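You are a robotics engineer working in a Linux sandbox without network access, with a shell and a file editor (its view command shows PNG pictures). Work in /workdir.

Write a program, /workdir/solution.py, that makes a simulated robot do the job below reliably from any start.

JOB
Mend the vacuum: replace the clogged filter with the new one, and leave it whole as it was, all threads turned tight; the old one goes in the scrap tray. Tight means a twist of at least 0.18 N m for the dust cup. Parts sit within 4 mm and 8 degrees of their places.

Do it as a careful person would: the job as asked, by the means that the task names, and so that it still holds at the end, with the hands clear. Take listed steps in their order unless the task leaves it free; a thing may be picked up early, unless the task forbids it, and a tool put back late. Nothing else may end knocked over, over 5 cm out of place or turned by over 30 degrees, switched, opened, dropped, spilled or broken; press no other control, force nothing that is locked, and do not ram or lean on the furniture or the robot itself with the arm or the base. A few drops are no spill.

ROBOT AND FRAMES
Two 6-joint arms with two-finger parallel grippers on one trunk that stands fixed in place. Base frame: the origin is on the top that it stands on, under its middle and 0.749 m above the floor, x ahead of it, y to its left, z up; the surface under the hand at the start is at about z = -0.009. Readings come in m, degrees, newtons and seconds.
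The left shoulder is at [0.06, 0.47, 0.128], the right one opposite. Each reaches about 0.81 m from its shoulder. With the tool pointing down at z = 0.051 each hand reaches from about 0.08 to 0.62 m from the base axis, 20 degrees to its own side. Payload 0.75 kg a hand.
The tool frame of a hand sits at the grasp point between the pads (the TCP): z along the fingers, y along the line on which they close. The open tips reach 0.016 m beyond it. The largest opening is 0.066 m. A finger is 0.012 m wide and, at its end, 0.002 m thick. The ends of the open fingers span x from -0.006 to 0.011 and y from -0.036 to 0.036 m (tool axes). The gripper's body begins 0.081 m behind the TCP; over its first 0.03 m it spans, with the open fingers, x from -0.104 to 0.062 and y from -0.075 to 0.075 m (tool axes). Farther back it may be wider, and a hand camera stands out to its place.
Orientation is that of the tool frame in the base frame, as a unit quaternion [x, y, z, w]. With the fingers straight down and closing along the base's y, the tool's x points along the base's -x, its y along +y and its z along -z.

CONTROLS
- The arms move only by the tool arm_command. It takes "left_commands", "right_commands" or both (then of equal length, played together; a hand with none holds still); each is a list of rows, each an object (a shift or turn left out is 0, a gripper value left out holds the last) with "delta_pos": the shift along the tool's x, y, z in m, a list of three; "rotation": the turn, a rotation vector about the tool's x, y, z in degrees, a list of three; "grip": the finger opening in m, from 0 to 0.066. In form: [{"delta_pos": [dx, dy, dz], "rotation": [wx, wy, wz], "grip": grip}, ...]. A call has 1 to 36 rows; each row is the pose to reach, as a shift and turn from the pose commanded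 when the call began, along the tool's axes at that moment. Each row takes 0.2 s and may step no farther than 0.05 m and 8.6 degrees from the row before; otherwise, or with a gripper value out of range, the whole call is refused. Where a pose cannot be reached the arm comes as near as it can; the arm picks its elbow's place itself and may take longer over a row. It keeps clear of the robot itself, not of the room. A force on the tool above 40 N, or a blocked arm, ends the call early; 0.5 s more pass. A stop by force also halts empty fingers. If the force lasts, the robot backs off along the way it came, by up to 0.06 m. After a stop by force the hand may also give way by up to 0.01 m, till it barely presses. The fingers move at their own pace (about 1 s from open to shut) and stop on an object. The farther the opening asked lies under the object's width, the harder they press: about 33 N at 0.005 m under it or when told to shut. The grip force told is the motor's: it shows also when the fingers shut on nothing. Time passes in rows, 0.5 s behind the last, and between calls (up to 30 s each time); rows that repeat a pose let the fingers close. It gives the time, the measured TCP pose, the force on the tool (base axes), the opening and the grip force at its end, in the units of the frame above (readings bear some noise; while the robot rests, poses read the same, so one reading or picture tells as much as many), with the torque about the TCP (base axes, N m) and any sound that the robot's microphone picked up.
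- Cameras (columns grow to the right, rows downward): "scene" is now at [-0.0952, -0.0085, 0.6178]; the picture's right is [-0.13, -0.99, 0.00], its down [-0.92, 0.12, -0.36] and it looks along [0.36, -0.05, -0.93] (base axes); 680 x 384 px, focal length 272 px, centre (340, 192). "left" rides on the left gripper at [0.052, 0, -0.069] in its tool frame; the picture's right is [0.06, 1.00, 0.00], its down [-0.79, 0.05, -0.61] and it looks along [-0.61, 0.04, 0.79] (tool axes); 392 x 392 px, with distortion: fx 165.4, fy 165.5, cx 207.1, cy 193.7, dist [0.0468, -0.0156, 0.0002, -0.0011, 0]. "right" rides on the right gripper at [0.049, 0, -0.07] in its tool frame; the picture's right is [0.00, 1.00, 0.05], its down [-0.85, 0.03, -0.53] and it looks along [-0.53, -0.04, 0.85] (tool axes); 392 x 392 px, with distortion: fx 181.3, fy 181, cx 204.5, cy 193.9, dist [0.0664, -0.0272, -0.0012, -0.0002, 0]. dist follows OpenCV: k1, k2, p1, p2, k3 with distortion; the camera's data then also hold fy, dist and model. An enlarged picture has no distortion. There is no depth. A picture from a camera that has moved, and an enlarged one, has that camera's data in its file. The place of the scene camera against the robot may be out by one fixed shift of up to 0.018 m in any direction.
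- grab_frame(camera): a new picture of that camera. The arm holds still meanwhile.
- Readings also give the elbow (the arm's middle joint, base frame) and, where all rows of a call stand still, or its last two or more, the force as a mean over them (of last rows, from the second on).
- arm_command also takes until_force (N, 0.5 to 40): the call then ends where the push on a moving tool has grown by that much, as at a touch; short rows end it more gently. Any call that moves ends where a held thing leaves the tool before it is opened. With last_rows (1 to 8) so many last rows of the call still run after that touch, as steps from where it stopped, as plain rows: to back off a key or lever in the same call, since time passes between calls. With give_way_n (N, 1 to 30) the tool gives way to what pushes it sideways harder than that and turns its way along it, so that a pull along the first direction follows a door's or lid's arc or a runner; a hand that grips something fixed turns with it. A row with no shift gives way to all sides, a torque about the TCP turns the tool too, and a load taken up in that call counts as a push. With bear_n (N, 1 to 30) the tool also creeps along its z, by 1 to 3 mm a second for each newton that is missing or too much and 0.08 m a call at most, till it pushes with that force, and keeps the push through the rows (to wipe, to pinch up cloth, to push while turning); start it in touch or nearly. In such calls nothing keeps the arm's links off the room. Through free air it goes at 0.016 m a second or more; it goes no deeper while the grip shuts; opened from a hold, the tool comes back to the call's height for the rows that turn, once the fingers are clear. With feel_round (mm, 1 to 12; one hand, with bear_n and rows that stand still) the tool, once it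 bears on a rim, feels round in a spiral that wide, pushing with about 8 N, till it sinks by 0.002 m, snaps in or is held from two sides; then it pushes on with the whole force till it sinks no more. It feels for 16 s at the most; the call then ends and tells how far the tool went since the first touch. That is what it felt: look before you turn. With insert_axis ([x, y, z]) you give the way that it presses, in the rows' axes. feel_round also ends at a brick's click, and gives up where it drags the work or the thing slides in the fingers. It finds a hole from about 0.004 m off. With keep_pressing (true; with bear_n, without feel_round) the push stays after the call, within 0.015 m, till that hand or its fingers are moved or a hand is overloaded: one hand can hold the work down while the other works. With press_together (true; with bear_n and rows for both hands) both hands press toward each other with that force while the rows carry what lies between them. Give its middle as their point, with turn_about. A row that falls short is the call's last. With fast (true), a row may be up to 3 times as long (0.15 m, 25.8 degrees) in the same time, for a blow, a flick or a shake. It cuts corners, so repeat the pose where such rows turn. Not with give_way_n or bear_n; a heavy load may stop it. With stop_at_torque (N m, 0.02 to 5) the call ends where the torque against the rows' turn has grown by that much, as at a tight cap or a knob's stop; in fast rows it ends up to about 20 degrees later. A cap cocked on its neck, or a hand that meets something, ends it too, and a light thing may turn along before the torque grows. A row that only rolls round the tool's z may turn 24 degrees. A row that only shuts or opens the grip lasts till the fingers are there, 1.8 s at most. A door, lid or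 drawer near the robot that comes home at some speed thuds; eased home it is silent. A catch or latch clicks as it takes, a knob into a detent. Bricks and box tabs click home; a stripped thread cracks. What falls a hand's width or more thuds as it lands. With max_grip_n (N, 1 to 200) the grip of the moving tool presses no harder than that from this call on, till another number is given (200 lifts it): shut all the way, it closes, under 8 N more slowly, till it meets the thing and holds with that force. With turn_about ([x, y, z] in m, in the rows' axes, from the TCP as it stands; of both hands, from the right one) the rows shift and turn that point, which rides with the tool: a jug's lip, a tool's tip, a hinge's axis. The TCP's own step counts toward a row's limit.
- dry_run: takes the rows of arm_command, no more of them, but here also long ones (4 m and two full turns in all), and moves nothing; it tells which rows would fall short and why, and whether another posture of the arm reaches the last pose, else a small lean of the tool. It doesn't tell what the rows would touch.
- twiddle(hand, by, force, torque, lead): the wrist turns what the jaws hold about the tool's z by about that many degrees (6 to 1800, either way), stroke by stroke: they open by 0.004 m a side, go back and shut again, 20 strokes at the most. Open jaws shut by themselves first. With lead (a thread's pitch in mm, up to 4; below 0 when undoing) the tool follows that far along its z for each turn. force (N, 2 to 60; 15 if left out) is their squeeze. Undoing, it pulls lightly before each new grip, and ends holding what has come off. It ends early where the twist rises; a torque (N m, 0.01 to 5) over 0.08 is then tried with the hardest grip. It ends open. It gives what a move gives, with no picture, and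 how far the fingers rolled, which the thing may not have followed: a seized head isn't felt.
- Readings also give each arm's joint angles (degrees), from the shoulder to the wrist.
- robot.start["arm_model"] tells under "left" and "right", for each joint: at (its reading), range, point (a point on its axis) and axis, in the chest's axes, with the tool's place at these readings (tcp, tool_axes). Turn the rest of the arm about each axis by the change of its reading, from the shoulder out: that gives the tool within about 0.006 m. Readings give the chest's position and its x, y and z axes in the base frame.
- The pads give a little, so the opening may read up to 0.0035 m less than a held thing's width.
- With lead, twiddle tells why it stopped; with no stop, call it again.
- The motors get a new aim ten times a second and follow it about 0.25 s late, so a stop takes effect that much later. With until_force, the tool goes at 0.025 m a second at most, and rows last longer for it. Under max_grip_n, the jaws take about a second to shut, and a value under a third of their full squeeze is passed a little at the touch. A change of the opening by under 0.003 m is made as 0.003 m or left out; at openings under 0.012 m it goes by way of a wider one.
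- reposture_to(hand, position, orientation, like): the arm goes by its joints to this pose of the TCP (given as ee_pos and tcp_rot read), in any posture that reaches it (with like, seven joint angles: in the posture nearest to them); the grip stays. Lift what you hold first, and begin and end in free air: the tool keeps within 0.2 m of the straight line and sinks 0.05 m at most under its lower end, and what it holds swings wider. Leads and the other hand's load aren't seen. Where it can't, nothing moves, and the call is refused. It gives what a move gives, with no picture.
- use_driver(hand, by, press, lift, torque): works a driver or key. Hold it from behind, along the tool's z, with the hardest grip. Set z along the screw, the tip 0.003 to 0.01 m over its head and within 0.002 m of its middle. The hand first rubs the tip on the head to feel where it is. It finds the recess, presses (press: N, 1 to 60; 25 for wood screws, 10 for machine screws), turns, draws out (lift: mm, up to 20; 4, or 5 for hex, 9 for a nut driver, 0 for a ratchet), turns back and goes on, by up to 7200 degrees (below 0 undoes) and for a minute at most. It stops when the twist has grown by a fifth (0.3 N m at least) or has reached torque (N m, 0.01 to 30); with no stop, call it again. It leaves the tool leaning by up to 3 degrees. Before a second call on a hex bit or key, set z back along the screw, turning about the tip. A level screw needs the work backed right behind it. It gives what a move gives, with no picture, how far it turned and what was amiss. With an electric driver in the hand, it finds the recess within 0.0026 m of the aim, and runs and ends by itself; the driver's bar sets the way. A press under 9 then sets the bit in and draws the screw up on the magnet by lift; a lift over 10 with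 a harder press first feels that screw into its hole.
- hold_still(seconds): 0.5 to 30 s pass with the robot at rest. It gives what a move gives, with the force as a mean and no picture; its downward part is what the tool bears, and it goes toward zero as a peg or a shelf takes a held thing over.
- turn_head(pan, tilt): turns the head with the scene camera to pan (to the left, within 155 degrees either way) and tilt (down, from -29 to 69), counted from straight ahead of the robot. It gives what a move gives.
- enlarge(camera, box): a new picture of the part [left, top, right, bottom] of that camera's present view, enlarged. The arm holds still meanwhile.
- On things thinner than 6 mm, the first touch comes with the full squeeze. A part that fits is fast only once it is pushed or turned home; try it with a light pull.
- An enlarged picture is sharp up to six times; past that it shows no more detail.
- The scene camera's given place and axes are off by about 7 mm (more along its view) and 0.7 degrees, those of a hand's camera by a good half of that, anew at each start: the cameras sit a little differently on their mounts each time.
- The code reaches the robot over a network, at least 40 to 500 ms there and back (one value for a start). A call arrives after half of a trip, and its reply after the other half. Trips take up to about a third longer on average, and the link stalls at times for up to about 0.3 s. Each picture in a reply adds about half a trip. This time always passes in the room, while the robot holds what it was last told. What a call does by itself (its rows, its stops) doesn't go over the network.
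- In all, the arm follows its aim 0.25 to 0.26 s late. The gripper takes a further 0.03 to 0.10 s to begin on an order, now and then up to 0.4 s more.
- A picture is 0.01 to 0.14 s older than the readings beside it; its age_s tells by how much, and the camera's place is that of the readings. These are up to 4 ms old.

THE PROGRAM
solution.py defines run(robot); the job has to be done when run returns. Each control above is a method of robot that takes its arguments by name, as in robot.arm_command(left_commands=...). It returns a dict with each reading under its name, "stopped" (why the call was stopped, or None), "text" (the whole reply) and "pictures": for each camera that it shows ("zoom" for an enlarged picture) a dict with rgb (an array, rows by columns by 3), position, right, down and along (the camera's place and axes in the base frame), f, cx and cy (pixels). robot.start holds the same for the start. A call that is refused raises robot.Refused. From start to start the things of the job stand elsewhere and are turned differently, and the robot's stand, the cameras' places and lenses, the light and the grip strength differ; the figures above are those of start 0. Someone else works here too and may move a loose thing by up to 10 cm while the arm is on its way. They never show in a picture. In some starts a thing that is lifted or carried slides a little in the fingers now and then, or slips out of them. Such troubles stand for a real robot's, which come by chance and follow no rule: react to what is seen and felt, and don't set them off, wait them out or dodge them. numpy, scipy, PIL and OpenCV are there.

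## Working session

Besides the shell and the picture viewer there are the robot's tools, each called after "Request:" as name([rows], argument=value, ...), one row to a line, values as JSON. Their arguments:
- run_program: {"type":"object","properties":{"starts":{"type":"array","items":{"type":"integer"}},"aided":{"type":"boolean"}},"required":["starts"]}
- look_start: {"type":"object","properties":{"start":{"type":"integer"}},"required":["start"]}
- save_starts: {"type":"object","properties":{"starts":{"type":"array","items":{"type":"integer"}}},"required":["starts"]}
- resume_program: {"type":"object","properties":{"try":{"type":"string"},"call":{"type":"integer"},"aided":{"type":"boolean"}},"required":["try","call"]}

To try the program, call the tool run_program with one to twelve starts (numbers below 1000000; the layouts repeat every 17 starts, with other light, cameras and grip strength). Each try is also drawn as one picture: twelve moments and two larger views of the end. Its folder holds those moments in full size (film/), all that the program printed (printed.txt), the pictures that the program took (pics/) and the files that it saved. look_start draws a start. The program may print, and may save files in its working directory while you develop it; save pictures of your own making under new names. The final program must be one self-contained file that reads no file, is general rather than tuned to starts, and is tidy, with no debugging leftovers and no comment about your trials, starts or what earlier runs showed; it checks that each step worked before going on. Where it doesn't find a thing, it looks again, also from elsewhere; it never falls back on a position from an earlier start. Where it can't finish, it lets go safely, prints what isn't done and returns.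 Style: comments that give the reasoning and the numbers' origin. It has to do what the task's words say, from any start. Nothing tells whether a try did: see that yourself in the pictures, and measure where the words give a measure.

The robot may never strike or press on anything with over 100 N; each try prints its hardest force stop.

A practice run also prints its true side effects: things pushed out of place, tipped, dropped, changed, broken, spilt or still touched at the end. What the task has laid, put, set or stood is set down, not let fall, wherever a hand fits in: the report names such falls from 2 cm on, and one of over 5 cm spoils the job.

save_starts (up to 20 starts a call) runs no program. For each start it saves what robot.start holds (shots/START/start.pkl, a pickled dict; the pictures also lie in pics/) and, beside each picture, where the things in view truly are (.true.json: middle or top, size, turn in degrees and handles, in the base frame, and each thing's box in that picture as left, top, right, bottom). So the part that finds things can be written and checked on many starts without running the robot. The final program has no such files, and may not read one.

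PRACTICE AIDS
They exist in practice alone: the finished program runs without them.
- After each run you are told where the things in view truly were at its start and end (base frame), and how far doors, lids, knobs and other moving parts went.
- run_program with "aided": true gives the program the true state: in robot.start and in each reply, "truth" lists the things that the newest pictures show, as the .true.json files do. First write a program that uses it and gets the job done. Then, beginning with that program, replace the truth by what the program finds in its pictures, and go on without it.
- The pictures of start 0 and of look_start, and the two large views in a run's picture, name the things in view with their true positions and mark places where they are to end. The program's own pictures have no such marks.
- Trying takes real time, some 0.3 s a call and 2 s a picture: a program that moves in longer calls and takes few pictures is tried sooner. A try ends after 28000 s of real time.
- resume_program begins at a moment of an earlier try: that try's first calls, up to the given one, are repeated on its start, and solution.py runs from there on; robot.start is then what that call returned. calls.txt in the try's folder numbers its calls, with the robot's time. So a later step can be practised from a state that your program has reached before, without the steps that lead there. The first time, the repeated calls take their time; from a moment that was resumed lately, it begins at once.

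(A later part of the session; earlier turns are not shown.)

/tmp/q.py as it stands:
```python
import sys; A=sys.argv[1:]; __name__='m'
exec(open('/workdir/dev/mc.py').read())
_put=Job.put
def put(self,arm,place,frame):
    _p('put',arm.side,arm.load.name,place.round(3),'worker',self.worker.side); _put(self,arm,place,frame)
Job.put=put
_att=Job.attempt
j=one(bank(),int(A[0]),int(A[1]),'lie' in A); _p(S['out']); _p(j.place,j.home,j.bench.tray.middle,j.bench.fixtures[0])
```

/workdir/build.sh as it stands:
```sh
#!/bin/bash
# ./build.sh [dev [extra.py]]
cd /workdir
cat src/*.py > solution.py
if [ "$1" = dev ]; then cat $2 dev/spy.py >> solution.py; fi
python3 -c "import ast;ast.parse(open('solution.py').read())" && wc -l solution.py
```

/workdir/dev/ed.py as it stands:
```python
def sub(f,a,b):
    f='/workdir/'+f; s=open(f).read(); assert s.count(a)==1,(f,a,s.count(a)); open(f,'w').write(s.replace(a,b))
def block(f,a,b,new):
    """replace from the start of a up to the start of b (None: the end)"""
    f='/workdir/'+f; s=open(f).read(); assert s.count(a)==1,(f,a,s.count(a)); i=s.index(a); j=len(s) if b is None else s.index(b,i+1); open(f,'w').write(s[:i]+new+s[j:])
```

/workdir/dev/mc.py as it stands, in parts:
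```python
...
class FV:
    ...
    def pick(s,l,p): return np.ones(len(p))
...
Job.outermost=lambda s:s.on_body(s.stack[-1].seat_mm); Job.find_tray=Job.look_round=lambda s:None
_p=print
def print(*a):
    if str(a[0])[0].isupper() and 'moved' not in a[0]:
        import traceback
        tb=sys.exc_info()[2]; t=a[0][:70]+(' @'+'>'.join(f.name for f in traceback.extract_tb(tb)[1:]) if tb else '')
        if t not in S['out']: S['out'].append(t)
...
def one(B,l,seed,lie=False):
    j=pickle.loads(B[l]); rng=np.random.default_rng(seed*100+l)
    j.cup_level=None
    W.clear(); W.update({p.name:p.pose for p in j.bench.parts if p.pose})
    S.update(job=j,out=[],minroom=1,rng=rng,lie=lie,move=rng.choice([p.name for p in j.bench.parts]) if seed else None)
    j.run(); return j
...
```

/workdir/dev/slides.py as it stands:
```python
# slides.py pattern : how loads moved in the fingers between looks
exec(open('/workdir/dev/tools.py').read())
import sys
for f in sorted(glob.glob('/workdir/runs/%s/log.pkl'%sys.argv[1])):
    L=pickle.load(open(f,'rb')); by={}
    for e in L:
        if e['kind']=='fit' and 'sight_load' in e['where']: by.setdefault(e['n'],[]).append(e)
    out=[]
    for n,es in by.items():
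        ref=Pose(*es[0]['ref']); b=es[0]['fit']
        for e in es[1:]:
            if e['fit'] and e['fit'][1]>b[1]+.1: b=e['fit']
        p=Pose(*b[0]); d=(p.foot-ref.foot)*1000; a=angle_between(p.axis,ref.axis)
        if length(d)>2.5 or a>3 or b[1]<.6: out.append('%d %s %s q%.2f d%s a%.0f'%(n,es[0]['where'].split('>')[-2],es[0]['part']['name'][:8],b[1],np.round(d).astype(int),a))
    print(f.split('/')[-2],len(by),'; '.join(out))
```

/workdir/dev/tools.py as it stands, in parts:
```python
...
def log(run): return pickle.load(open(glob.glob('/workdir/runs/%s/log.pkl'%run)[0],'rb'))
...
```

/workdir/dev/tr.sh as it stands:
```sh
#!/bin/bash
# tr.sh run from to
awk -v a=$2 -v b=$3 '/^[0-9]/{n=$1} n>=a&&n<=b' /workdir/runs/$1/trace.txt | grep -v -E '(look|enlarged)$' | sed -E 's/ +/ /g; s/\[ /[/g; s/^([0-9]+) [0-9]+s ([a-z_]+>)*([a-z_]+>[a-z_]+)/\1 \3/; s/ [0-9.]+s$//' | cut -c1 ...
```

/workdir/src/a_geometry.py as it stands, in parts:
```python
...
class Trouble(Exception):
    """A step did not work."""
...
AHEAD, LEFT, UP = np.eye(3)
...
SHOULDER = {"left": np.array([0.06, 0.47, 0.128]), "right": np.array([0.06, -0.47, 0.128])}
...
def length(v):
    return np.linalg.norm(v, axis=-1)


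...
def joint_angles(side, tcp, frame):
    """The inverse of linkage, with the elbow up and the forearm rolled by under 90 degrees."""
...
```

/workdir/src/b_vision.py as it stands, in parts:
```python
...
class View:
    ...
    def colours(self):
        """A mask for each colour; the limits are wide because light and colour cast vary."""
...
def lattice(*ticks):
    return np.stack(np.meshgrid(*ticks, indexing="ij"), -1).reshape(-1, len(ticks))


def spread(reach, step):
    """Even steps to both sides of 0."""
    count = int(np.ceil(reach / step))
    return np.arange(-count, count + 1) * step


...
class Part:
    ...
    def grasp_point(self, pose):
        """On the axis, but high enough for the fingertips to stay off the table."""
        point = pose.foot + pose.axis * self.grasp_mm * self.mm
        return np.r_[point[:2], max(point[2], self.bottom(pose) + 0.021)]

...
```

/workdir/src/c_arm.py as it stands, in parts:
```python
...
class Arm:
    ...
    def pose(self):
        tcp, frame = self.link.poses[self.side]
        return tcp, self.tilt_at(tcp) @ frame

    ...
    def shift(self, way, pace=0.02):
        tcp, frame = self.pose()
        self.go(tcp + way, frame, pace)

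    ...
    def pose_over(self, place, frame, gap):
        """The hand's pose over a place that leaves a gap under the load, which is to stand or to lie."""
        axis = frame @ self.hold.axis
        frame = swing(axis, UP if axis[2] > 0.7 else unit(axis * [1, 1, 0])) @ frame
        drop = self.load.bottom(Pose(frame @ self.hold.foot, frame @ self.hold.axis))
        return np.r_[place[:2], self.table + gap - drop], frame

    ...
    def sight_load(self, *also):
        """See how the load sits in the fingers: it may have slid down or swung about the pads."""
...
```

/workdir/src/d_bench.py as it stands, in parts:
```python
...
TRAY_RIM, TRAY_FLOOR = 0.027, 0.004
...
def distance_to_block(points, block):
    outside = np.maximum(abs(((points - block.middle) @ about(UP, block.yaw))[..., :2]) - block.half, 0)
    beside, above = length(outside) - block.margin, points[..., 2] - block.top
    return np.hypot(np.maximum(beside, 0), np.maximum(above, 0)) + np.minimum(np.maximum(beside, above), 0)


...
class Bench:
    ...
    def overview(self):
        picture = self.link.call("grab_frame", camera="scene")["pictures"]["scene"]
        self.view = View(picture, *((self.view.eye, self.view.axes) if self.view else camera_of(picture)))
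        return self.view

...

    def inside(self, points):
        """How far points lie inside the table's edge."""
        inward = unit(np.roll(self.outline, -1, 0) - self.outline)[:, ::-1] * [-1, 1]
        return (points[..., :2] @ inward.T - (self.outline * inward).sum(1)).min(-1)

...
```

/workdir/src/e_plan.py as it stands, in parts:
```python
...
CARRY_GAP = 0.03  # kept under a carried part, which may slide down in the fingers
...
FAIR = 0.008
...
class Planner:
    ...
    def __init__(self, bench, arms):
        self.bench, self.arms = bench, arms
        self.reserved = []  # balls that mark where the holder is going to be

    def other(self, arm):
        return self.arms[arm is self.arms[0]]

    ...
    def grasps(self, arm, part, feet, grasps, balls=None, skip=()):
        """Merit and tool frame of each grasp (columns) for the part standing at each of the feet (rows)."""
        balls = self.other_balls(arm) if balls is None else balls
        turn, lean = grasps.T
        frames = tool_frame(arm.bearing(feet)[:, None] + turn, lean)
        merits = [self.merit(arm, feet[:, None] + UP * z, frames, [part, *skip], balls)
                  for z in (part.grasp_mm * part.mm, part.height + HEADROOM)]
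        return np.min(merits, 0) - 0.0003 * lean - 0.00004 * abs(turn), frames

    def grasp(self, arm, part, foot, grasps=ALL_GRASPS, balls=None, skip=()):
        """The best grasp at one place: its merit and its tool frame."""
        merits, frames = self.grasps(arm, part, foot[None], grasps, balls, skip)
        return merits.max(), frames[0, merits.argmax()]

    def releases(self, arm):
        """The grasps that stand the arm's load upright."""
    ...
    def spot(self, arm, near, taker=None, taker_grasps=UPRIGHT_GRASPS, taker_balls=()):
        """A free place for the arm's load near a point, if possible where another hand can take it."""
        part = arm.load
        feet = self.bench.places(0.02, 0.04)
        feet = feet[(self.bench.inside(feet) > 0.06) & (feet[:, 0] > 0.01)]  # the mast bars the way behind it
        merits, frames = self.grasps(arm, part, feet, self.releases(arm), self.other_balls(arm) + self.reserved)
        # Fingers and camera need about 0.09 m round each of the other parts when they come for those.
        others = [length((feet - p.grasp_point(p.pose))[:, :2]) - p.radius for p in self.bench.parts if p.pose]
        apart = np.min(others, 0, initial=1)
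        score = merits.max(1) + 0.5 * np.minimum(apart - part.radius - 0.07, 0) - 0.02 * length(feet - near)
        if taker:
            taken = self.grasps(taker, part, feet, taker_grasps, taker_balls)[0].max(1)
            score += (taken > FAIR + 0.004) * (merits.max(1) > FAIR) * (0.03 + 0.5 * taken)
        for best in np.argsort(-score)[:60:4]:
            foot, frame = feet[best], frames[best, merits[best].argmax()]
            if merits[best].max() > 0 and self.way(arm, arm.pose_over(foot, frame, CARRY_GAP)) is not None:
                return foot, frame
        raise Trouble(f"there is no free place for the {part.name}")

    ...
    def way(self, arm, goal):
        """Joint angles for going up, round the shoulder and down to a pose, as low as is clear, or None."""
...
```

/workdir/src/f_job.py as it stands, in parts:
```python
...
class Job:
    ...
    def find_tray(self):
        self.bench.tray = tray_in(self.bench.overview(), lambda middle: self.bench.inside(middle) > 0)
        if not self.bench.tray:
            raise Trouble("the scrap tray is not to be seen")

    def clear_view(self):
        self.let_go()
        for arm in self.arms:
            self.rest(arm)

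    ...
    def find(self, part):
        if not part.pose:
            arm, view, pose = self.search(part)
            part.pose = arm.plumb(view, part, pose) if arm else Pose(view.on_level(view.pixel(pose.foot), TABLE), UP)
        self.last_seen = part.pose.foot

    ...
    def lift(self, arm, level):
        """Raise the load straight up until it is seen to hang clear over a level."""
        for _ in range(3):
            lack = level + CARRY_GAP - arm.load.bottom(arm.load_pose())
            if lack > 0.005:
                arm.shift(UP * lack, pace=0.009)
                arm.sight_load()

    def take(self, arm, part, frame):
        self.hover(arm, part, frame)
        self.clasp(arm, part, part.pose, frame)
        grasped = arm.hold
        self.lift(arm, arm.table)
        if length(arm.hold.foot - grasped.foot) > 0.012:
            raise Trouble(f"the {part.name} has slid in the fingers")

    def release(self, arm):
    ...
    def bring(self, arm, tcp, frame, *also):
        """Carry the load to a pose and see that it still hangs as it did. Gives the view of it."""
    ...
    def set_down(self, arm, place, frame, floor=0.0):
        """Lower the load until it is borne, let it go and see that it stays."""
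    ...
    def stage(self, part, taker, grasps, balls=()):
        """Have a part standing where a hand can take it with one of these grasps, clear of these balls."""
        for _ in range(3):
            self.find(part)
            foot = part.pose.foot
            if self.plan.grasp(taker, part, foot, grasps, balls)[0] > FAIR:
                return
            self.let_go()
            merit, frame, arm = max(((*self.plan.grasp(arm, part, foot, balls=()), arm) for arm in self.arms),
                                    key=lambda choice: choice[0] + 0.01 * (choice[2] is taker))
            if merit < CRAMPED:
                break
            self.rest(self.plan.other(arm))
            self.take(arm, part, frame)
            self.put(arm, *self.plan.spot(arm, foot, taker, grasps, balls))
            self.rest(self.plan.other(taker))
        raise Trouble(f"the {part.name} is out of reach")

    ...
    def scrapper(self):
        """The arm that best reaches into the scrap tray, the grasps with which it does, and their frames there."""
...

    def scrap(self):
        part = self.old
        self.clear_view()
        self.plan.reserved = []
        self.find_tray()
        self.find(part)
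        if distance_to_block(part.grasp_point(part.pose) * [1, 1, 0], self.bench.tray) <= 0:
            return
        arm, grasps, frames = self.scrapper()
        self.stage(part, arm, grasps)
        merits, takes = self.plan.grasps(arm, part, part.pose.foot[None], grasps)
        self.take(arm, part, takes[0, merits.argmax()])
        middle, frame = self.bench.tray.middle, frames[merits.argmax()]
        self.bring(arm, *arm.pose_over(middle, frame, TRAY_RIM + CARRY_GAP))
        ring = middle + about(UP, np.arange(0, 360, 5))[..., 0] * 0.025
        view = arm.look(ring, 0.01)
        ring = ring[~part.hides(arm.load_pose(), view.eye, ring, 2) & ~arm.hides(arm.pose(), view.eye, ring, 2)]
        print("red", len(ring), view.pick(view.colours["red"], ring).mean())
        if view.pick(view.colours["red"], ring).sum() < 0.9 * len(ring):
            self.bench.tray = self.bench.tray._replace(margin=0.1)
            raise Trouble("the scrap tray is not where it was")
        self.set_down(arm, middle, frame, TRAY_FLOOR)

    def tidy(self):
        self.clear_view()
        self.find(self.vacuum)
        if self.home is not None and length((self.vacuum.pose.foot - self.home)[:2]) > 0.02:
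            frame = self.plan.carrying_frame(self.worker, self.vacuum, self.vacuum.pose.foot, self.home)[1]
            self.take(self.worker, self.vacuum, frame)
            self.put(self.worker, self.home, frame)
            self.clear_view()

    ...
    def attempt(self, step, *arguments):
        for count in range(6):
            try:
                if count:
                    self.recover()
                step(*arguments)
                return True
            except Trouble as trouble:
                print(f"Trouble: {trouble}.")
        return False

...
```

```bash
cd /workdir && pkill -f dev/mc.py; cat > /tmp/e.py <<'E'
exec(open('/workdir/dev/ed.py').read())
sub('src/e_plan.py','''        if taker:
            taken = self.grasps(taker, part, feet, taker_grasps, taker_balls)[0].max(1)
''','''        for balls in (taker_balls, ()) if taker else ():
            taken = self.grasps(taker, part, feet, taker_grasps, balls)[0].max(1)
''')
sub('src/e_plan.py','(0.03 + 0.5 * taken)','(0.03 + 0.25 * taken)')
E
python3 /tmp/e.py; export OMP_NUM_THREADS=1 OPENBLAS_NUM_THREADS=1; python3 /tmp/q.py 16 3 | cut -c1-200; (nohup python3 dev/mc.py 4 8 > /tmp/m0.txt 2>&1 &) ; (nohup python3 dev/mc.py 12 8 > /tmp/m1.txt 2>&1 &)
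```

```text
put left vacuum [ 0.285  0.165 -0.006] worker left
put right new filter [ 0.08  -0.08  -0.006] worker left
put right new filter [ 0.08  -0.08  -0.006] worker left
put right new filter [ 0.08  -0.08  -0.006] worker left
put right new filter [ 0.08  -0.08  -0.006] worker left
put right new filter [ 0.08  -0.08  -0.006] worker left
put right new filter [ 0.08  -0.08  -0.006] worker left
put right new filter [ 0.08  -0.08  -0.006] worker left
put right new filter [ 0.08  -0.08  -0.006] worker left
put right new filter [ 0.08  -0.08  -0.006] worker left
put right new filter [ 0.08  -0.08  -0.006] worker left
put right new filter [ 0.08  -0.08  -0.006] worker left
put right new filter [ 0.08  -0.08  -0.006] worker left
put right new filter [ 0.08  -0.08  -0.006] worker left
put right new filter [ 0.08  -0.08  -0.006] worker left
put right new filter [ 0.08  -0.08  -0.006] worker left
['vacuum->[0.39 0.03]', 'Trouble: the new filter is out of reach. @get_ready>stage', 'Not done: get the work place ready; take the dust cup off; take the ca']
[ 0.285  0.165 -0.006] [ 0.3938  0.0289 -0.006 ] [ 0.1081  0.1805 -0.006 ] Block(middle=array([ 0.5308, -0.0476, -0.006 ]), yaw=351, half=(0.1, 0.215), margin=0, top=0.024)
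```

```bash
cd /workdir && pkill -f dev/mc.py; cat > /tmp/e.py <<'E'
exec(open('/workdir/dev/ed.py').read())
sub('src/f_job.py','key=lambda choice: choice[0] + 0.01 * (choice[2] is taker))','key=lambda choice: min(choice[0], FAIR) + 0.005 * (choice[2] is taker))')
E
python3 /tmp/e.py; export OMP_NUM_THREADS=1 OPENBLAS_NUM_THREADS=1; python3 /tmp/q.py 16 3 | cut -c1-200; (nohup python3 dev/mc.py 4 8 > /tmp/m0.txt 2>&1 &) ; (nohup python3 dev/mc.py 12 8 > /tmp/m1.txt 2>&1 &); python3 dev/slides.py '023*'; grep -E "^## (proud|felt|sits)" runs/023*/trace.txt | awk '/proud/{printf "\n%s %s %.1f", substr($1,10,8), $3, $NF*1000} /felt/{printf " felt %.1f", $NF*1000}' | awk '{a[$1]=a[$1]" "$2" "$3" "$4" "$5} END{for(k in a)print k,a[k]}'
```

```text
put left vacuum [ 0.285  0.165 -0.006] worker left
put left new filter [ 0.5    0.28  -0.006] worker left
put left dust cup [ 0.38   0.26  -0.006] worker left
put left cage [ 0.26   0.3   -0.006] worker left
put left clogged filter [ 0.32   0.4   -0.006] worker left
put left vacuum [ 0.394  0.029 -0.006] worker left
['vacuum->[0.39 0.03]']
[ 0.285  0.165 -0.006] [ 0.3938  0.0289 -0.006 ] [ 0.1081  0.1805 -0.006 ] Block(middle=array([ 0.5308, -0.0476, -0.006 ]), yaw=351, half=(0.1, 0.215), margin=0, top=0.024)
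023_start17 27 
023_start18 55 100 comes_off dust cup q0.72 d[ 1 -1  3] a0; 221 insert cage q0.81 d[ 0 -1 -4] a1; 739 lift clogged  q0.80 d[ 0 -1  0] a3
023_start20 21 100 comes_off dust cup q0.76 d[ 2 -1  1] a0
023_start26 28 
023_start28 29 318 bring dust cup q0.80 d[ 1 -2 -4] a3
023_start30 25 169 bring clogged  q0.89 d[ 0  0 -3] a0
023_start31 25 114 comes_off dust cup q0.79 d[ 2 -1  1] a0
023_start33 31 
023_start35 63 118 comes_off dust cup q0.80 d[ 0  0 -9] a2; 135 bring dust cup q0.49 d[0 1 0] a0; 266 lift dust cup q0.73 d[  0  -3 -21] a5; 323 bring dust cup q0.78 d[ 0 -1 -3] a1
023_start36 23 230 insert cage q0.52 d[0 0 0] a0
023_start37 21 
023_start38 27 
start30/  new -0.0   cage 0.7   dust -1.2  
     
start31/  new 0.5   cage 0.8   dust 6.4 felt -0.6
start26/  new -0.4   cage 0.9   dust 4.7 felt -1.3
start33/  new 0.2   cage 0.9   dust -1.2  
start28/  new 0.3   cage 1.3   dust 0.8  
start35/  new 0.4   cage 1.5   dust -1.4  
start36/  new 0.1   cage 0.6   dust 6.2 felt -1.5
start37/  new 0.5   cage 1.2   dust -0.2  
start38/  new 0.0   cage 0.9   dust -3.0  
start20/  new 0.4   cage 0.7   dust -0.1  
start17/  new 0.2   cage -1.7   dust -2.5  
start18/  new 0.4   cage 1.3   dust -1.9  
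```

```bash
cd /workdir && cat > /tmp/e.py <<'E'
exec(open('/workdir/dev/ed.py').read())
sub('src/d_bench.py','''    def inside(self, points):
''','''    def tray_has_moved(self):
        """Whether red shows where it did not in the last overview. That holds even if an arm hides most of the tray."""
        points = self.tray.middle + lattice(spread(0.18, 0.005), spread(0.18, 0.005), [0])
        before, now = (view.pick(view.colours["red"], points) for view in (self.view, self.overview()))
        print("red", (now & ~before).sum(), before.sum(), now.sum())
        return (now & ~before).sum() > 0.15 * before.sum()

    def inside(self, points):
''')
block('src/f_job.py','    def scrap(self):','    def tidy(','''    def scrapped(self):
        """Whether the old filter is in the tray, seen with the hands out of the way."""
        self.clear_view()
        self.find_tray()
        self.find(self.old)
        return distance_to_block(self.old.grasp_point(self.old.pose) * [1, 1, 0], self.bench.tray) <= 0

    def scrap(self):
        part, self.plan.reserved = self.old, []
        if self.scrapped():
            return
        arm, grasps, frames = self.scrapper()
        self.stage(part, arm, grasps)
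        merits, takes = self.plan.grasps(arm, part, part.pose.foot[None], grasps)
        self.take(arm, part, takes[0, merits.argmax()])
        middle, frame = self.bench.tray.middle, frames[merits.argmax()]
        self.bring(arm, *arm.pose_over(middle, frame, TRAY_RIM + CARRY_GAP))
        if self.bench.tray_has_moved():
            self.bench.tray = self.bench.tray._replace(margin=0.1)
            raise Trouble("the scrap tray is not where it was")
        self.set_down(arm, middle, frame, TRAY_FLOOR)
        if not self.scrapped():
            raise Trouble("the clogged filter is not in the tray")

''')
E
python3 /tmp/e.py; sleep 540; cat /tmp/m0.txt /tmp/m1.txt
```

```text
12 4 8s room -0.012 take>clasp>go ['new filter->[ 0.17 -0.17]']
36 12 9s room 0.005 hover>hover>travel ['clogged filter->[ 0.3  -0.39]', 'bent 20>3', 'bent 20>3']
```

```bash
cd /workdir && ./build.sh dev
```

```text
1882 solution.py
```

Request:
run_program(starts=[39,40,41,42,43,44,46,47,49,51,52,48], aided=true)

```text
start 39: the program ran to its end; ended at 748 s after 392 calls; force stops 0; side effects: none; picture: runs/024_start39/film.png
truly, at the start (base frame, m): vacuum body middle [0.362, -0.136, 0.042], turned -52.0 degrees; new filter middle [0.333, -0.333, 0.021], turned 89.0 degrees; steel filter cage middle [0.362, -0.136, 0.104], turned -52.0 degrees; dust cup middle [0.362, -0.136, 0.122], turned 95.0 degrees; clogged filter middle [0.362, -0.136, 0.098], turned -52.0 degrees; scrap tray inside top [0.241, 0.288, 0.003], turned -73.0 degrees; vacuum leaflet middle [0.54, 0.112, 0.122], turned -75.0 degrees; scrap tray middle [0.241, 0.288, 0.013], turned -73.0 degrees
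truly, at the end (base frame, m): vacuum body middle [0.364, -0.136, 0.042], turned -51.0 degrees; new filter middle [0.365, -0.136, 0.098], turned 151.0 degrees; steel filter cage middle [0.365, -0.135, 0.104], turned -53.0 degrees; dust cup middle [0.364, -0.136, 0.121], turned 155.0 degrees; clogged filter middle [0.24, 0.287, 0.024], turned 11.0 degrees; scrap tray inside top [0.241, 0.288, 0.003], turned -73.0 degrees; scrap tray middle [0.241, 0.288, 0.013], turned -73.0 degrees
[167 336s] Trouble: the new filter is not where it was.

start 40: the program ran to its end; ended at 609 s after 389 calls; force stops 0; side effects: none; picture: runs/024_start40/film.png
truly, at the start (base frame, m): vacuum body middle [0.215, -0.2, 0.043], turned -71.0 degrees; new filter middle [0.377, -0.047, 0.02], turned -23.0 degrees; steel filter cage middle [0.215, -0.2, 0.113], turned -71.0 degrees; dust cup middle [0.215, -0.2, 0.133], turned 43.0 degrees; clogged filter middle [0.215, -0.2, 0.107], turned -71.0 degrees; scrap tray inside top [0.264, 0.463, -0.001], turned -65.0 degrees; scrap tray middle [0.264, 0.463, 0.009], turned -65.0 degrees; vacuum leaflet middle [0.558, 0.072, 0.122], turned -75.0 degrees
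truly, at the end (base frame, m): vacuum body middle [0.214, -0.2, 0.043], turned -70.0 degrees; new filter middle [0.214, -0.2, 0.107], turned -33.0 degrees; steel filter cage middle [0.214, -0.199, 0.113], turned -69.0 degrees; dust cup middle [0.214, -0.2, 0.132], turned 105.0 degrees; clogged filter middle [0.256, 0.451, 0.023], turned -149.0 degrees; scrap tray inside top [0.264, 0.463, -0.001], turned -65.0 degrees; scrap tray middle [0.264, 0.463, 0.009], turned -65.0 degrees

start 41: the program ran to its end; ended at 757 s after 437 calls; force stops 0; side effects: none; picture: runs/024_start41/film.png
truly, at the start (base frame, m): vacuum body middle [0.056, -0.216, 0.045], turned -33.0 degrees; new filter middle [0.239, -0.402, 0.022], turned 95.0 degrees; steel filter cage middle [0.056, -0.216, 0.115], turned -33.0 degrees; dust cup middle [0.056, -0.216, 0.133], turned -33.0 degrees; scrap tray inside top [0.221, 0.178, 0.002], turned -128.0 degrees; vacuum leaflet middle [0.439, -0.232, 0.123], turned -100.0 degrees; scrap tray middle [0.221, 0.178, 0.012], turned -128.0 degrees
truly, at the end (base frame, m): vacuum body middle [0.055, -0.216, 0.045], turned -33.0 degrees; steel filter cage middle [0.055, -0.215, 0.115], turned -34.0 degrees; dust cup middle [0.055, -0.216, 0.133], turned -22.0 degrees; clogged filter middle [0.216, 0.168, 0.025], turned 79.0 degrees; scrap tray inside top [0.221, 0.177, 0.002], turned -128.0 degrees; vacuum leaflet middle [0.439, -0.232, 0.123], turned -100.0 degrees; scrap tray middle [0.221, 0.177, 0.012], turned -128.0 degrees

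start 42: the program ran to its end; ended at 998 s after 524 calls; force stops 0; side effects: none; picture: runs/024_start42/film.png
truly, at the start (base frame, m): vacuum body middle [0.136, -0.286, 0.035], turned -172.0 degrees; new filter middle [0.166, 0.082, 0.013], turned -111.0 degrees; steel filter cage middle [0.136, -0.286, 0.102], turned -172.0 degrees; dust cup middle [0.136, -0.286, 0.119], turned -172.0 degrees; clogged filter middle [0.136, -0.286, 0.095], turned -172.0 degrees; scrap tray inside top [0.313, 0.34, -0.006], turned -109.0 degrees; scrap tray middle [0.313, 0.34, 0.004], turned -109.0 degrees
truly, at the end (base frame, m): vacuum body middle [0.136, -0.289, 0.035], turned -168.0 degrees; new filter middle [0.136, -0.289, 0.095], turned -65.0 degrees; steel filter cage middle [0.137, -0.29, 0.102], turned -165.0 degrees; dust cup middle [0.136, -0.289, 0.119], turned -132.0 degrees; clogged filter middle [0.313, 0.327, 0.017], turned -174.0 degrees; scrap tray inside top [0.314, 0.34, -0.006], turned -109.0 degrees; scrap tray middle [0.314, 0.34, 0.004], turned -109.0 degrees
[460 888s] Trouble: the vacuum has slid in the fingers.
[488 935s] Trouble: the vacuum has slid in the fingers.

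start 43: the program ran to its end; ended at 788 s after 457 calls; force stops 0; side effects: none; picture: runs/024_start43/film.png
truly, at the start (base frame, m): vacuum body middle [0.259, -0.031, 0.039], turned -55.0 degrees; new filter middle [0.19, -0.461, 0.017], turned 54.0 degrees; steel filter cage middle [0.259, -0.031, 0.102], turned -55.0 degrees; dust cup middle [0.259, -0.031, 0.118], turned -55.0 degrees; clogged filter middle [0.259, -0.031, 0.096], turned -55.0 degrees; scrap tray inside top [0.358, 0.288, 0.0], turned -96.0 degrees; vacuum leaflet middle [0.517, -0.146, 0.121], turned -100.0 degrees; scrap tray middle [0.358, 0.288, 0.009], turned -96.0 degrees
truly, at the end (base frame, m): vacuum body middle [0.257, -0.032, 0.039], turned -54.0 degrees; new filter middle [0.258, -0.033, 0.096], turned 158.0 degrees; steel filter cage middle [0.258, -0.033, 0.102], turned -56.0 degrees; dust cup middle [0.257, -0.032, 0.118], turned -82.0 degrees; clogged filter middle [0.359, 0.284, 0.021], turned -28.0 degrees; scrap tray inside top [0.359, 0.288, 0.0], turned -96.0 degrees; scrap tray middle [0.359, 0.288, 0.009], turned -96.0 degrees

start 44: the program ran to its end; ended at 686 s after 423 calls; force stops 0; side effects: none; picture: runs/024_start44/film.png
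truly, at the start (base frame, m): vacuum body middle [0.321, -0.26, 0.043], turned -95.0 degrees; new filter middle [0.407, -0.326, 0.019], turned -140.0 degrees; steel filter cage middle [0.321, -0.26, 0.114], turned -95.0 degrees; dust cup middle [0.321, -0.26, 0.132], turned -95.0 degrees; clogged filter middle [0.321, -0.26, 0.107], turned -95.0 degrees; scrap tray inside top [0.134, 0.255, -0.001], turned -91.0 degrees; scrap tray middle [0.134, 0.255, 0.009], turned -91.0 degrees
truly, at the end (base frame, m): vacuum body middle [0.32, -0.261, 0.043], turned -95.0 degrees; new filter middle [0.32, -0.261, 0.107], turned -115.0 degrees; steel filter cage middle [0.319, -0.261, 0.114], turned -121.0 degrees; dust cup middle [0.32, -0.261, 0.132], turned -60.0 degrees; clogged filter middle [0.131, 0.251, 0.023], turned -10.0 degrees; scrap tray inside top [0.135, 0.254, -0.001], turned -90.0 degrees; scrap tray middle [0.135, 0.254, 0.009], turned -90.0 degrees

start 46: the program ran to its end; ended at 855 s after 483 calls; force stops 0; side effects: none; picture: runs/024_start46/film.png
truly, at the start (base frame, m): vacuum body middle [0.1, -0.078, 0.039], turned -136.0 degrees; new filter middle [0.079, -0.186, 0.018], turned -82.0 degrees; steel filter cage middle [0.1, -0.078, 0.103], turned -136.0 degrees; dust cup middle [0.1, -0.078, 0.12], turned -35.0 degrees; scrap tray inside top [0.215, 0.225, 0.0], turned -131.0 degrees; vacuum leaflet middle [0.345, -0.17, 0.125], turned -131.0 degrees; scrap tray middle [0.215, 0.225, 0.009], turned -131.0 degrees
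truly, at the end (base frame, m): vacuum body middle [0.183, -0.112, 0.039], turned -129.0 degrees; steel filter cage middle [0.183, -0.113, 0.103], turned -127.0 degrees; dust cup middle [0.183, -0.112, 0.119], turned -152.0 degrees; clogged filter middle [0.085, -0.302, 0.018], turned -78.0 degrees; scrap tray inside top [0.215, 0.225, 0.0], turned -131.0 degrees; vacuum leaflet middle [0.345, -0.17, 0.125], turned -131.0 degrees; scrap tray middle [0.215, 0.225, 0.009], turned -131.0 degrees
[46 55s] Trouble: the vacuum has slid in the fingers.
[419 683s] Trouble: the right arm was stopped: out of reach.
[431 714s] Trouble: the right arm was stopped: out of reach.
[442 744s] Trouble: the right arm was stopped: out of reach.
[454 776s] Trouble: the right arm was stopped: out of reach.
[466 807s] Trouble: the right arm was stopped: out of reach.
[477 837s] Trouble: the right arm was stopped: out of reach.
[483 855s] Not done: put the clogged filter in the scrap tray; leave the vacuum in its place.

start 47: the program ran to its end; ended at 828 s after 422 calls; force stops 0; side effects: none; picture: runs/024_start47/film.png
truly, at the start (base frame, m): vacuum body middle [0.317, -0.322, 0.039], turned -59.0 degrees; new filter middle [0.235, -0.501, 0.016], turned -126.0 degrees; steel filter cage middle [0.317, -0.322, 0.105], turned -59.0 degrees; dust cup middle [0.317, -0.322, 0.123], turned 53.0 degrees; clogged filter middle [0.317, -0.322, 0.098], turned -59.0 degrees; scrap tray inside top [0.109, 0.276, -0.003], turned -134.0 degrees; scrap tray middle [0.109, 0.276, 0.007], turned -134.0 degrees
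truly, at the end (base frame, m): vacuum body middle [0.315, -0.323, 0.039], turned -60.0 degrees; new filter middle [0.314, -0.324, 0.098], turned -6.0 degrees; steel filter cage middle [0.315, -0.324, 0.105], turned -57.0 degrees; dust cup middle [0.315, -0.323, 0.122], turned 48.0 degrees; clogged filter middle [0.11, 0.267, 0.02], turned 173.0 degrees; scrap tray inside top [0.109, 0.276, -0.003], turned -134.0 degrees; scrap tray middle [0.109, 0.276, 0.007], turned -134.0 degrees
[367 696s] Trouble: the clogged filter is not where it was.

start 49: the program ran to its end; ended at 770 s after 471 calls; force stops 0; side effects: none; picture: runs/024_start49/film.png
truly, at the start (base frame, m): vacuum body middle [0.46, -0.122, 0.036], turned -179.0 degrees; new filter middle [0.253, -0.272, 0.013], turned -160.0 degrees; steel filter cage middle [0.46, -0.122, 0.102], turned -179.0 degrees; dust cup middle [0.46, -0.122, 0.12], turned -139.0 degrees; clogged filter middle [0.46, -0.122, 0.096], turned -179.0 degrees; scrap tray inside top [0.175, -0.075, -0.005], turned 139.0 degrees; scrap tray middle [0.175, -0.075, 0.004], turned 139.0 degrees; vacuum leaflet middle [0.648, -0.067, 0.115], turned -97.0 degrees
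truly, at the end (base frame, m): vacuum body middle [0.458, -0.129, 0.036], turned 179.0 degrees; new filter middle [0.458, -0.129, 0.096], turned -50.0 degrees; steel filter cage middle [0.459, -0.129, 0.102], turned -168.0 degrees; dust cup middle [0.458, -0.129, 0.119], turned -160.0 degrees; clogged filter middle [0.169, -0.074, 0.017], turned 134.0 degrees; scrap tray inside top [0.175, -0.075, -0.005], turned 139.0 degrees

start 51: the program ran to its end; ended at 847 s after 468 calls; force stops 0; side effects: none; picture: runs/024_start51/film.png
truly, at the start (base frame, m): vacuum body middle [0.078, 0.271, 0.038], turned 139.0 degrees; new filter middle [0.064, 0.133, 0.015], turned -154.0 degrees; steel filter cage middle [0.078, 0.271, 0.108], turned 139.0 degrees; dust cup middle [0.078, 0.271, 0.127], turned -139.0 degrees; clogged filter middle [0.078, 0.271, 0.101], turned 139.0 degrees; scrap tray inside top [0.081, -0.281, -0.005], turned 94.0 degrees; scrap tray middle [0.081, -0.281, 0.005], turned 94.0 degrees
truly, at the end (base frame, m): vacuum body middle [0.079, 0.272, 0.038], turned 140.0 degrees; new filter middle [0.079, 0.272, 0.101], turned -76.0 degrees; steel filter cage middle [0.08, 0.272, 0.108], turned 137.0 degrees; dust cup middle [0.079, 0.272, 0.126], turned -90.0 degrees; clogged filter middle [0.085, -0.27, 0.019], turned -161.0 degrees; scrap tray inside top [0.081, -0.281, -0.005], turned 94.0 degrees; scrap tray middle [0.081, -0.281, 0.005], turned 94.0 degrees
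[282 494s] Trouble: the dust cup has slid in the fingers.

start 52: the program ran to its end; ended at 696 s after 402 calls; force stops 0; side effects: none; picture: runs/024_start52/film.png
truly, at the start (base frame, m): vacuum body middle [0.204, -0.076, 0.048], turned -118.0 degrees; new filter middle [0.153, -0.208, 0.023], turned 69.0 degrees; steel filter cage middle [0.204, -0.076, 0.12], turned -118.0 degrees; dust cup middle [0.204, -0.076, 0.139], turned -118.0 degrees; clogged filter middle [0.204, -0.076, 0.113], turned -118.0 degrees; scrap tray inside top [0.115, 0.217, 0.003], turned -89.0 degrees; vacuum leaflet middle [0.353, 0.049, 0.129], turned -79.0 degrees; scrap tray middle [0.115, 0.217, 0.012], turned -89.0 degrees
truly, at the end (base frame, m): vacuum body middle [0.2, -0.075, 0.048], turned -119.0 degrees; new filter middle [0.2, -0.075, 0.113], turned 131.0 degrees; steel filter cage middle [0.2, -0.075, 0.12], turned -96.0 degrees; dust cup middle [0.2, -0.075, 0.139], turned -88.0 degrees; clogged filter middle [0.103, 0.215, 0.027], turned 6.0 degrees; scrap tray inside top [0.115, 0.217, 0.003], turned -89.0 degrees; scrap tray middle [0.115, 0.217, 0.012], turned -89.0 degrees; vacuum leaflet middle [0.353, 0.049, 0.129], turned -79.0 degrees

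start 48: the program ran to its end; ended at 867 s after 476 calls; force stops 0; side effects: none; picture: runs/024_start48/film.png
truly, at the start (base frame, m): vacuum body middle [0.135, -0.243, 0.044], turned -81.0 degrees; new filter middle [0.088, -0.278, 0.021], turned 104.0 degrees; steel filter cage middle [0.135, -0.243, 0.112], turned -81.0 degrees; dust cup middle [0.135, -0.243, 0.13], turned -81.0 degrees; clogged filter middle [0.135, -0.243, 0.106], turned -81.0 degrees; scrap tray inside top [0.272, 0.273, 0.002], turned -92.0 degrees; vacuum leaflet middle [0.482, -0.267, 0.121], turned -97.0 degrees; scrap tray middle [0.272, 0.273, 0.012], turned -92.0 degrees
truly, at the end (base frame, m): vacuum body middle [0.137, -0.245, 0.044], turned -80.0 degrees; new filter middle [0.137, -0.245, 0.106], turned 126.0 degrees; steel filter cage middle [0.136, -0.245, 0.112], turned -74.0 degrees; dust cup middle [0.137, -0.245, 0.13], turned -111.0 degrees; clogged filter middle [0.274, 0.275, 0.025], turned -103.0 degrees; scrap tray inside top [0.272, 0.273, 0.002], turned -92.0 degrees; vacuum leaflet middle [0.482, -0.267, 0.121], turned -97.0 degrees; scrap tray middle [0.272, 0.273, 0.012], turned -92.0 degrees
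```

```bash
cd /workdir; cat /tmp/m0.txt /tmp/m1.txt; dev/tr.sh 024_start46 414 419 520; dev/tr.sh 024_start42 456 460 330;  python3 dev/slides.py '024*'; grep -h "## red" runs/024*/trace.txt | cut -c7- | tr '\n' ';'
```

```text
12 4 8s room -0.012 take>clasp>go ['new filter->[ 0.17 -0.17]']
12 7 8s room 0.020 hold_body><lambda>>go ['vacuum->[ 0.15 -0.03]', 'bent 8>-0', 'bent 8>-0', 'bent 8>2']
2 9 10s room -0.011 hover>hover>travel ['clogged filter->[ 0.32 -0.45]', 'bent 19>2', 'bent 19>2']
2 10 10s room 0.012 take>clasp>go ['clogged filter->[ 0.31 -0.34]', 'bent 7>3', 'bent 7>3']
30 11 8s room -0.005 take>clasp>go ['cage->[ 0.33 -0.23]']
36 12 9s room 0.005 hover>hover>travel ['clogged filter->[ 0.3  -0.39]', 'bent 20>3', 'bent 20>3']
12 16 12s room 0.007 hover>hover>travel ['dust cup->[ 0.08 -0.32]', 'bent 14>-0']
 fit clogged filter: q0.91 foot [77.5 -298.5 -6.7] d [-2.6 -1.9 -1.5] ax [-0.4 -0. ]
415 hover>go r [76.2 -297.3 70.8] F[0 1 7] T-0.15 w65.3 g0
 fit clogged filter: q0.75 foot [77.2 -298.8 -6.7] d [-0. -0.2 -0. ] ax [0.1 0.1]
418 clasp>go r [76.3 -296.6 39.8] F[-1 1 7] T-0.15 w65.3 g0
419 relax>reposture r [76.2 -296.6 39.6] F[0 2 -4] T0.08 w65.3 g0
## RAISED in scrap>stage>take>clasp>go
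## Trouble: the right arm was stopped: out of reach.
456 clasp>grip r [152.4 -227.2 115.8] F[-2 -3 4] T-0.03 w49.3 g27
457 shift>go r [152.9 -227.1 144.9] F[0 3 -11] T-0.03 w49.6 g28 {body [165 -238 39] t5 y-167.0} {new filter [161 -236 99] t5 y-60.0} {cage [160 -236 105] t5 y-163.0} {dust cup [159 -235 123] t5 y-131.0}
 fit vacuum: q0.13 foot [152.4 -227.5 17.9] d [-0. -0.1 -0.1] ax [0.2 0.3]
 fit vacuum: q0.82 foot [164.3 -231.6 -7.2] d [6.4 -18.6 -26.1] ax [-4.6 2. ]
459 shift>go r [152.4 -226.5 171.3] F[1 2 -11] T0.01 w49.6 g27 {body [165 -238 66] t5 y-167.0} {new filter [160 -236 126] t5 y-60.0} {cage [160 -235 132] t5 y-163.0} {dust cup [158 -234 149] t5 y-131.0}
 fit vacuum: q0.79 foot [163.8 -231.4 19.4] d [-0.1 -0.4 0. ] ax [-4.6 2.2]
## RAISED in tidy>take
## Trouble: the vacuum has slid in the fingers.
024_start39 21 99 comes_off dust cup q0.77 d[ 2 -1 -2] a1
024_start40 21 
024_start41 25 291 bring dust cup q0.55 d[-1  1 -3] a0; 295 insert dust cup q0.76 d[ 2 -2 -1] a3
024_start42 35 458 lift vacuum q0.82 d[ 12  -4 -25] a5; 486 lift vacuum q0.80 d[ -3  -2 -29] a1
024_start43 29 245 lift cage q0.80 d[ 0 -1  3] a1
024_start44 25 
024_start46 25 44 lift vacuum q0.83 d[ -1  -4 -19] a1
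024_start47 25 
024_start48 25 
024_start49 28 139 comes_off dust cup q0.71 d[2 0 2] a0
024_start51 31 280 lift dust cup q0.79 d[  3   2 -21] a4
024_start52 24 132 lift cage q0.64 d[ 1 -2 -3] a6; 387 lift clogged  q0.75 d[2 0 1] a5
 3 627 562; 2 591 514; 0 543 400; 0 631 360; 3 593 559; 0 542 403; 0 567 446; 1 584 520; 3 568 406; 0 612 482; 1 553 235;
```

```bash
cd /workdir && cat > /tmp/q.py <<'E'
exec(open('/workdir/dev/tools.py').read())
for e in log('024_start46'):
    if e['kind']=='call' and e['n']==418: print([l for l in e['rep']['text'].split('\n') if 'reach' in l], e['rep']['right_joint angles'])
print(log('024_start46')[0]['rep']['arm_model']['right'].__repr__()[:900])
rows=[]
for f in sorted(glob.glob('/workdir/runs/02[34]*/log.pkl')):
    for e in pickle.load(open(f,'rb')):
        if e['kind']=='call' and e['name']=='arm_command':
            h='left' if 'left_commands' in e['args'] else 'right'; r=e['rep']; p=np.array(r[h+'_ee_pos']); q=joint_angles(h,p,Rotation.from_quat(r[h+'_tcp_rot']).as_matrix())
            if ('grip' in e['where'] and q[2]>140) or 'out of reach' in r['text']: rows.append((q[2],f.split('/')[-2],e['n'],length((p-SHOULDER[h])[:2]).round(3),p[2],q.round(0),'out of reach' in r['text']))
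seen=set()
for r in sorted(rows,key=lambda r:-r[0]):
    if (r[1],r[-1]) not in seen: print(*r[1:]); seen.add((r[1],r[-1]))
E
python3 /tmp/q.py | head -14
```

```text
["right hand out of reach, approached as far as the arm can: row 6 (row 6: the arm would meet the robot's body; short by 0.004 m and 0.0 degrees)"] [114.7, -12.5, 0.0, 149.8, -29.9, 61.2, -39.7]
{'at': [49.81, -18.29, 0.0, 103.38, 0.03, 95.42, 49.72], 'range': [[-175.0, 175.0], [-104.0, 70.0], [0.0, 0.0], [2.0, 178.0], [-175.0, 175.0], [-105.0, 126.0], [-175.0, 175.0]], 'point': [[0.06, -0.47, -0.048], [0.06, -0.47, 0.0], [0.06, -0.47, 0.0], [0.0357, -0.4987, 0.3036], [0.1643, -0.3465, 0.3207], [0.2286, -0.2704, 0.3292], [0.228, -0.2711, 0.2245]], 'axis': [[0.0, 0.0, 1.0], [-0.764, 0.6453, 0.0], [0.0, 0.0, 0.0], [-0.764, 0.6453, 0.0], [0.6429, 0.7612, 0.0856], [-0.764, 0.6452, 0.0005], [-0.0061, -0.0065, -1.0]], 'slides': [False, False, False, False, False, False, False], 'tcp': [0.2275, -0.2717, 0.1295], 'tool_axes': [[-1.0, -0.0009, 0.0053], [-0.001, 1.0, -0.0065], [-0.0053, -0.0065, -1.0]]}
023_start36 359 0.207 0.0254 [ 25. -24. 158.   4.  28.  -5.] False
024_start46 225 0.174 0.0228 [ 83. -21. 155.   1.  44. -61.] False
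023_start30 191 0.18 0.0228 [-13. -18. 152.   4.  46.  -4.] False
024_start47 199 0.181 0.0213 [-12. -17. 152.   4.  46.  -4.] False
024_start52 168 0.194 0.0282 [ 81. -18. 151.   4.  44.  -5.] False
024_start43 210 0.187 0.0225 [  7. -16. 151.   2.  45.  -4.] False
023_start18 159 0.193 0.0263 [ 80. -17. 150.   6.  45.  -8.] False
024_start46 453 0.173 0.0391 [115. -13. 150. -30.  61. -40.] True
024_start42 180 0.195 0.0337 [102. -19. 150.  -0.  46.   0.] False
024_start41 208 0.19 0.029 [  21.  -17.  150.    1.   47. -119.] False
023_start28 195 0.193 0.0222 [ 98. -14. 149.  -3.  46.   4.] False
023_start31 184 0.201 0.0292 [ 84. -16. 149.  -3.  46.   6.] False
```

```bash
cd /workdir && cat > /tmp/e.py <<'E'
exec(open('/workdir/dev/ed.py').read())
sub('src/e_plan.py','np.min(merits, 0) - 0.0003 * lean - 0.00004 * abs(turn), frames','np.min(merits, 0) - 0.0003 * abs(lean) - 0.00004 * abs(turn), frames')
sub('src/e_plan.py','''        return merits.max(), frames[0, merits.argmax()]

    def releases''','''        return merits.max(), frames[0, self.choose(merits)]

    def choose(self, merits):
        """The index of the best merit, or after a mishap of one nearly as good, lest it just happen again."""
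        return np.argmax(merits + self.dice.uniform(0, 0.012, merits.shape) * self.retrying)

    def releases''')
sub('src/e_plan.py','''        self.reserved = []  # balls that mark where the holder is going to be
''','''        self.reserved = []  # balls that mark where the holder is going to be
        self.retrying = False
        self.dice = np.random.default_rng(0)
''')
sub('src/e_plan.py','''  # the mast bars the way behind it
''','''  # the mast bars the way behind it
        feet = feet[length((feet - SHOULDER[arm.side])[:, :2]) > 0.2]  # nearer, the hand may meet its own base
''')
sub('src/f_job.py','''        self.take(arm, part, takes[0, merits.argmax()])
        middle, frame = self.bench.tray.middle, frames[merits.argmax()]
''','''        best = self.plan.choose(merits)
        self.take(arm, part, takes[0, best])
        middle, frame = self.bench.tray.middle, frames[best]
''')
sub('src/f_job.py','''        for count in range(6):
            try:
''','''        for count in range(6):
            self.plan.retrying = count > 1
            try:
''')
sub('src/f_job.py','''        self.lift(arm, arm.table)
        if length(arm.hold.foot - grasped.foot) > 0.012:
            raise Trouble(f"the {part.name} has slid in the fingers")
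''','''        arm.shift(UP * CARRY_GAP, pace=0.009)
        arm.sight_load()
        if length(arm.hold.foot - grasped.foot) > 0.012:
            self.set_down(arm, arm.pose()[0], frame)
            raise Trouble(f"the {part.name} slid in the fingers")
        self.lift(arm, arm.table)
''')
sub('dev/mc.py',"    j.cup_level=None\n","    j.cup_level=None; j.plan.dice=np.random.default_rng(0)\n")
sub('dev/mc.py',"_p=print\n","Bench.tray_has_moved=lambda s:False\n_p=print\n")
E
python3 /tmp/e.py; rm /tmp/bank.pkl; export OMP_NUM_THREADS=1 OPENBLAS_NUM_THREADS=1; python3 dev/mc.py 0 0; (timeout 560 python3 dev/mc.py 0 2 > /tmp/m0.txt 2>&1 & timeout 560 python3 dev/mc.py 2 2 > /tmp/m1.txt 2>&1; wait); cat /tmp/m0.txt /tmp/m1.txt
```

```text
0 done
12 0 8s room -0.003 take>clasp>go []
46 0 7s room -0.003 take>clasp>go []
12 2 8s room -0.003 take>clasp>go ['vacuum->[ 0.12 -0.14]']
240 done
```

```bash
cd /workdir && pgrep -fa mc.py; ./build.sh dev
```

```text
1894 solution.py
```

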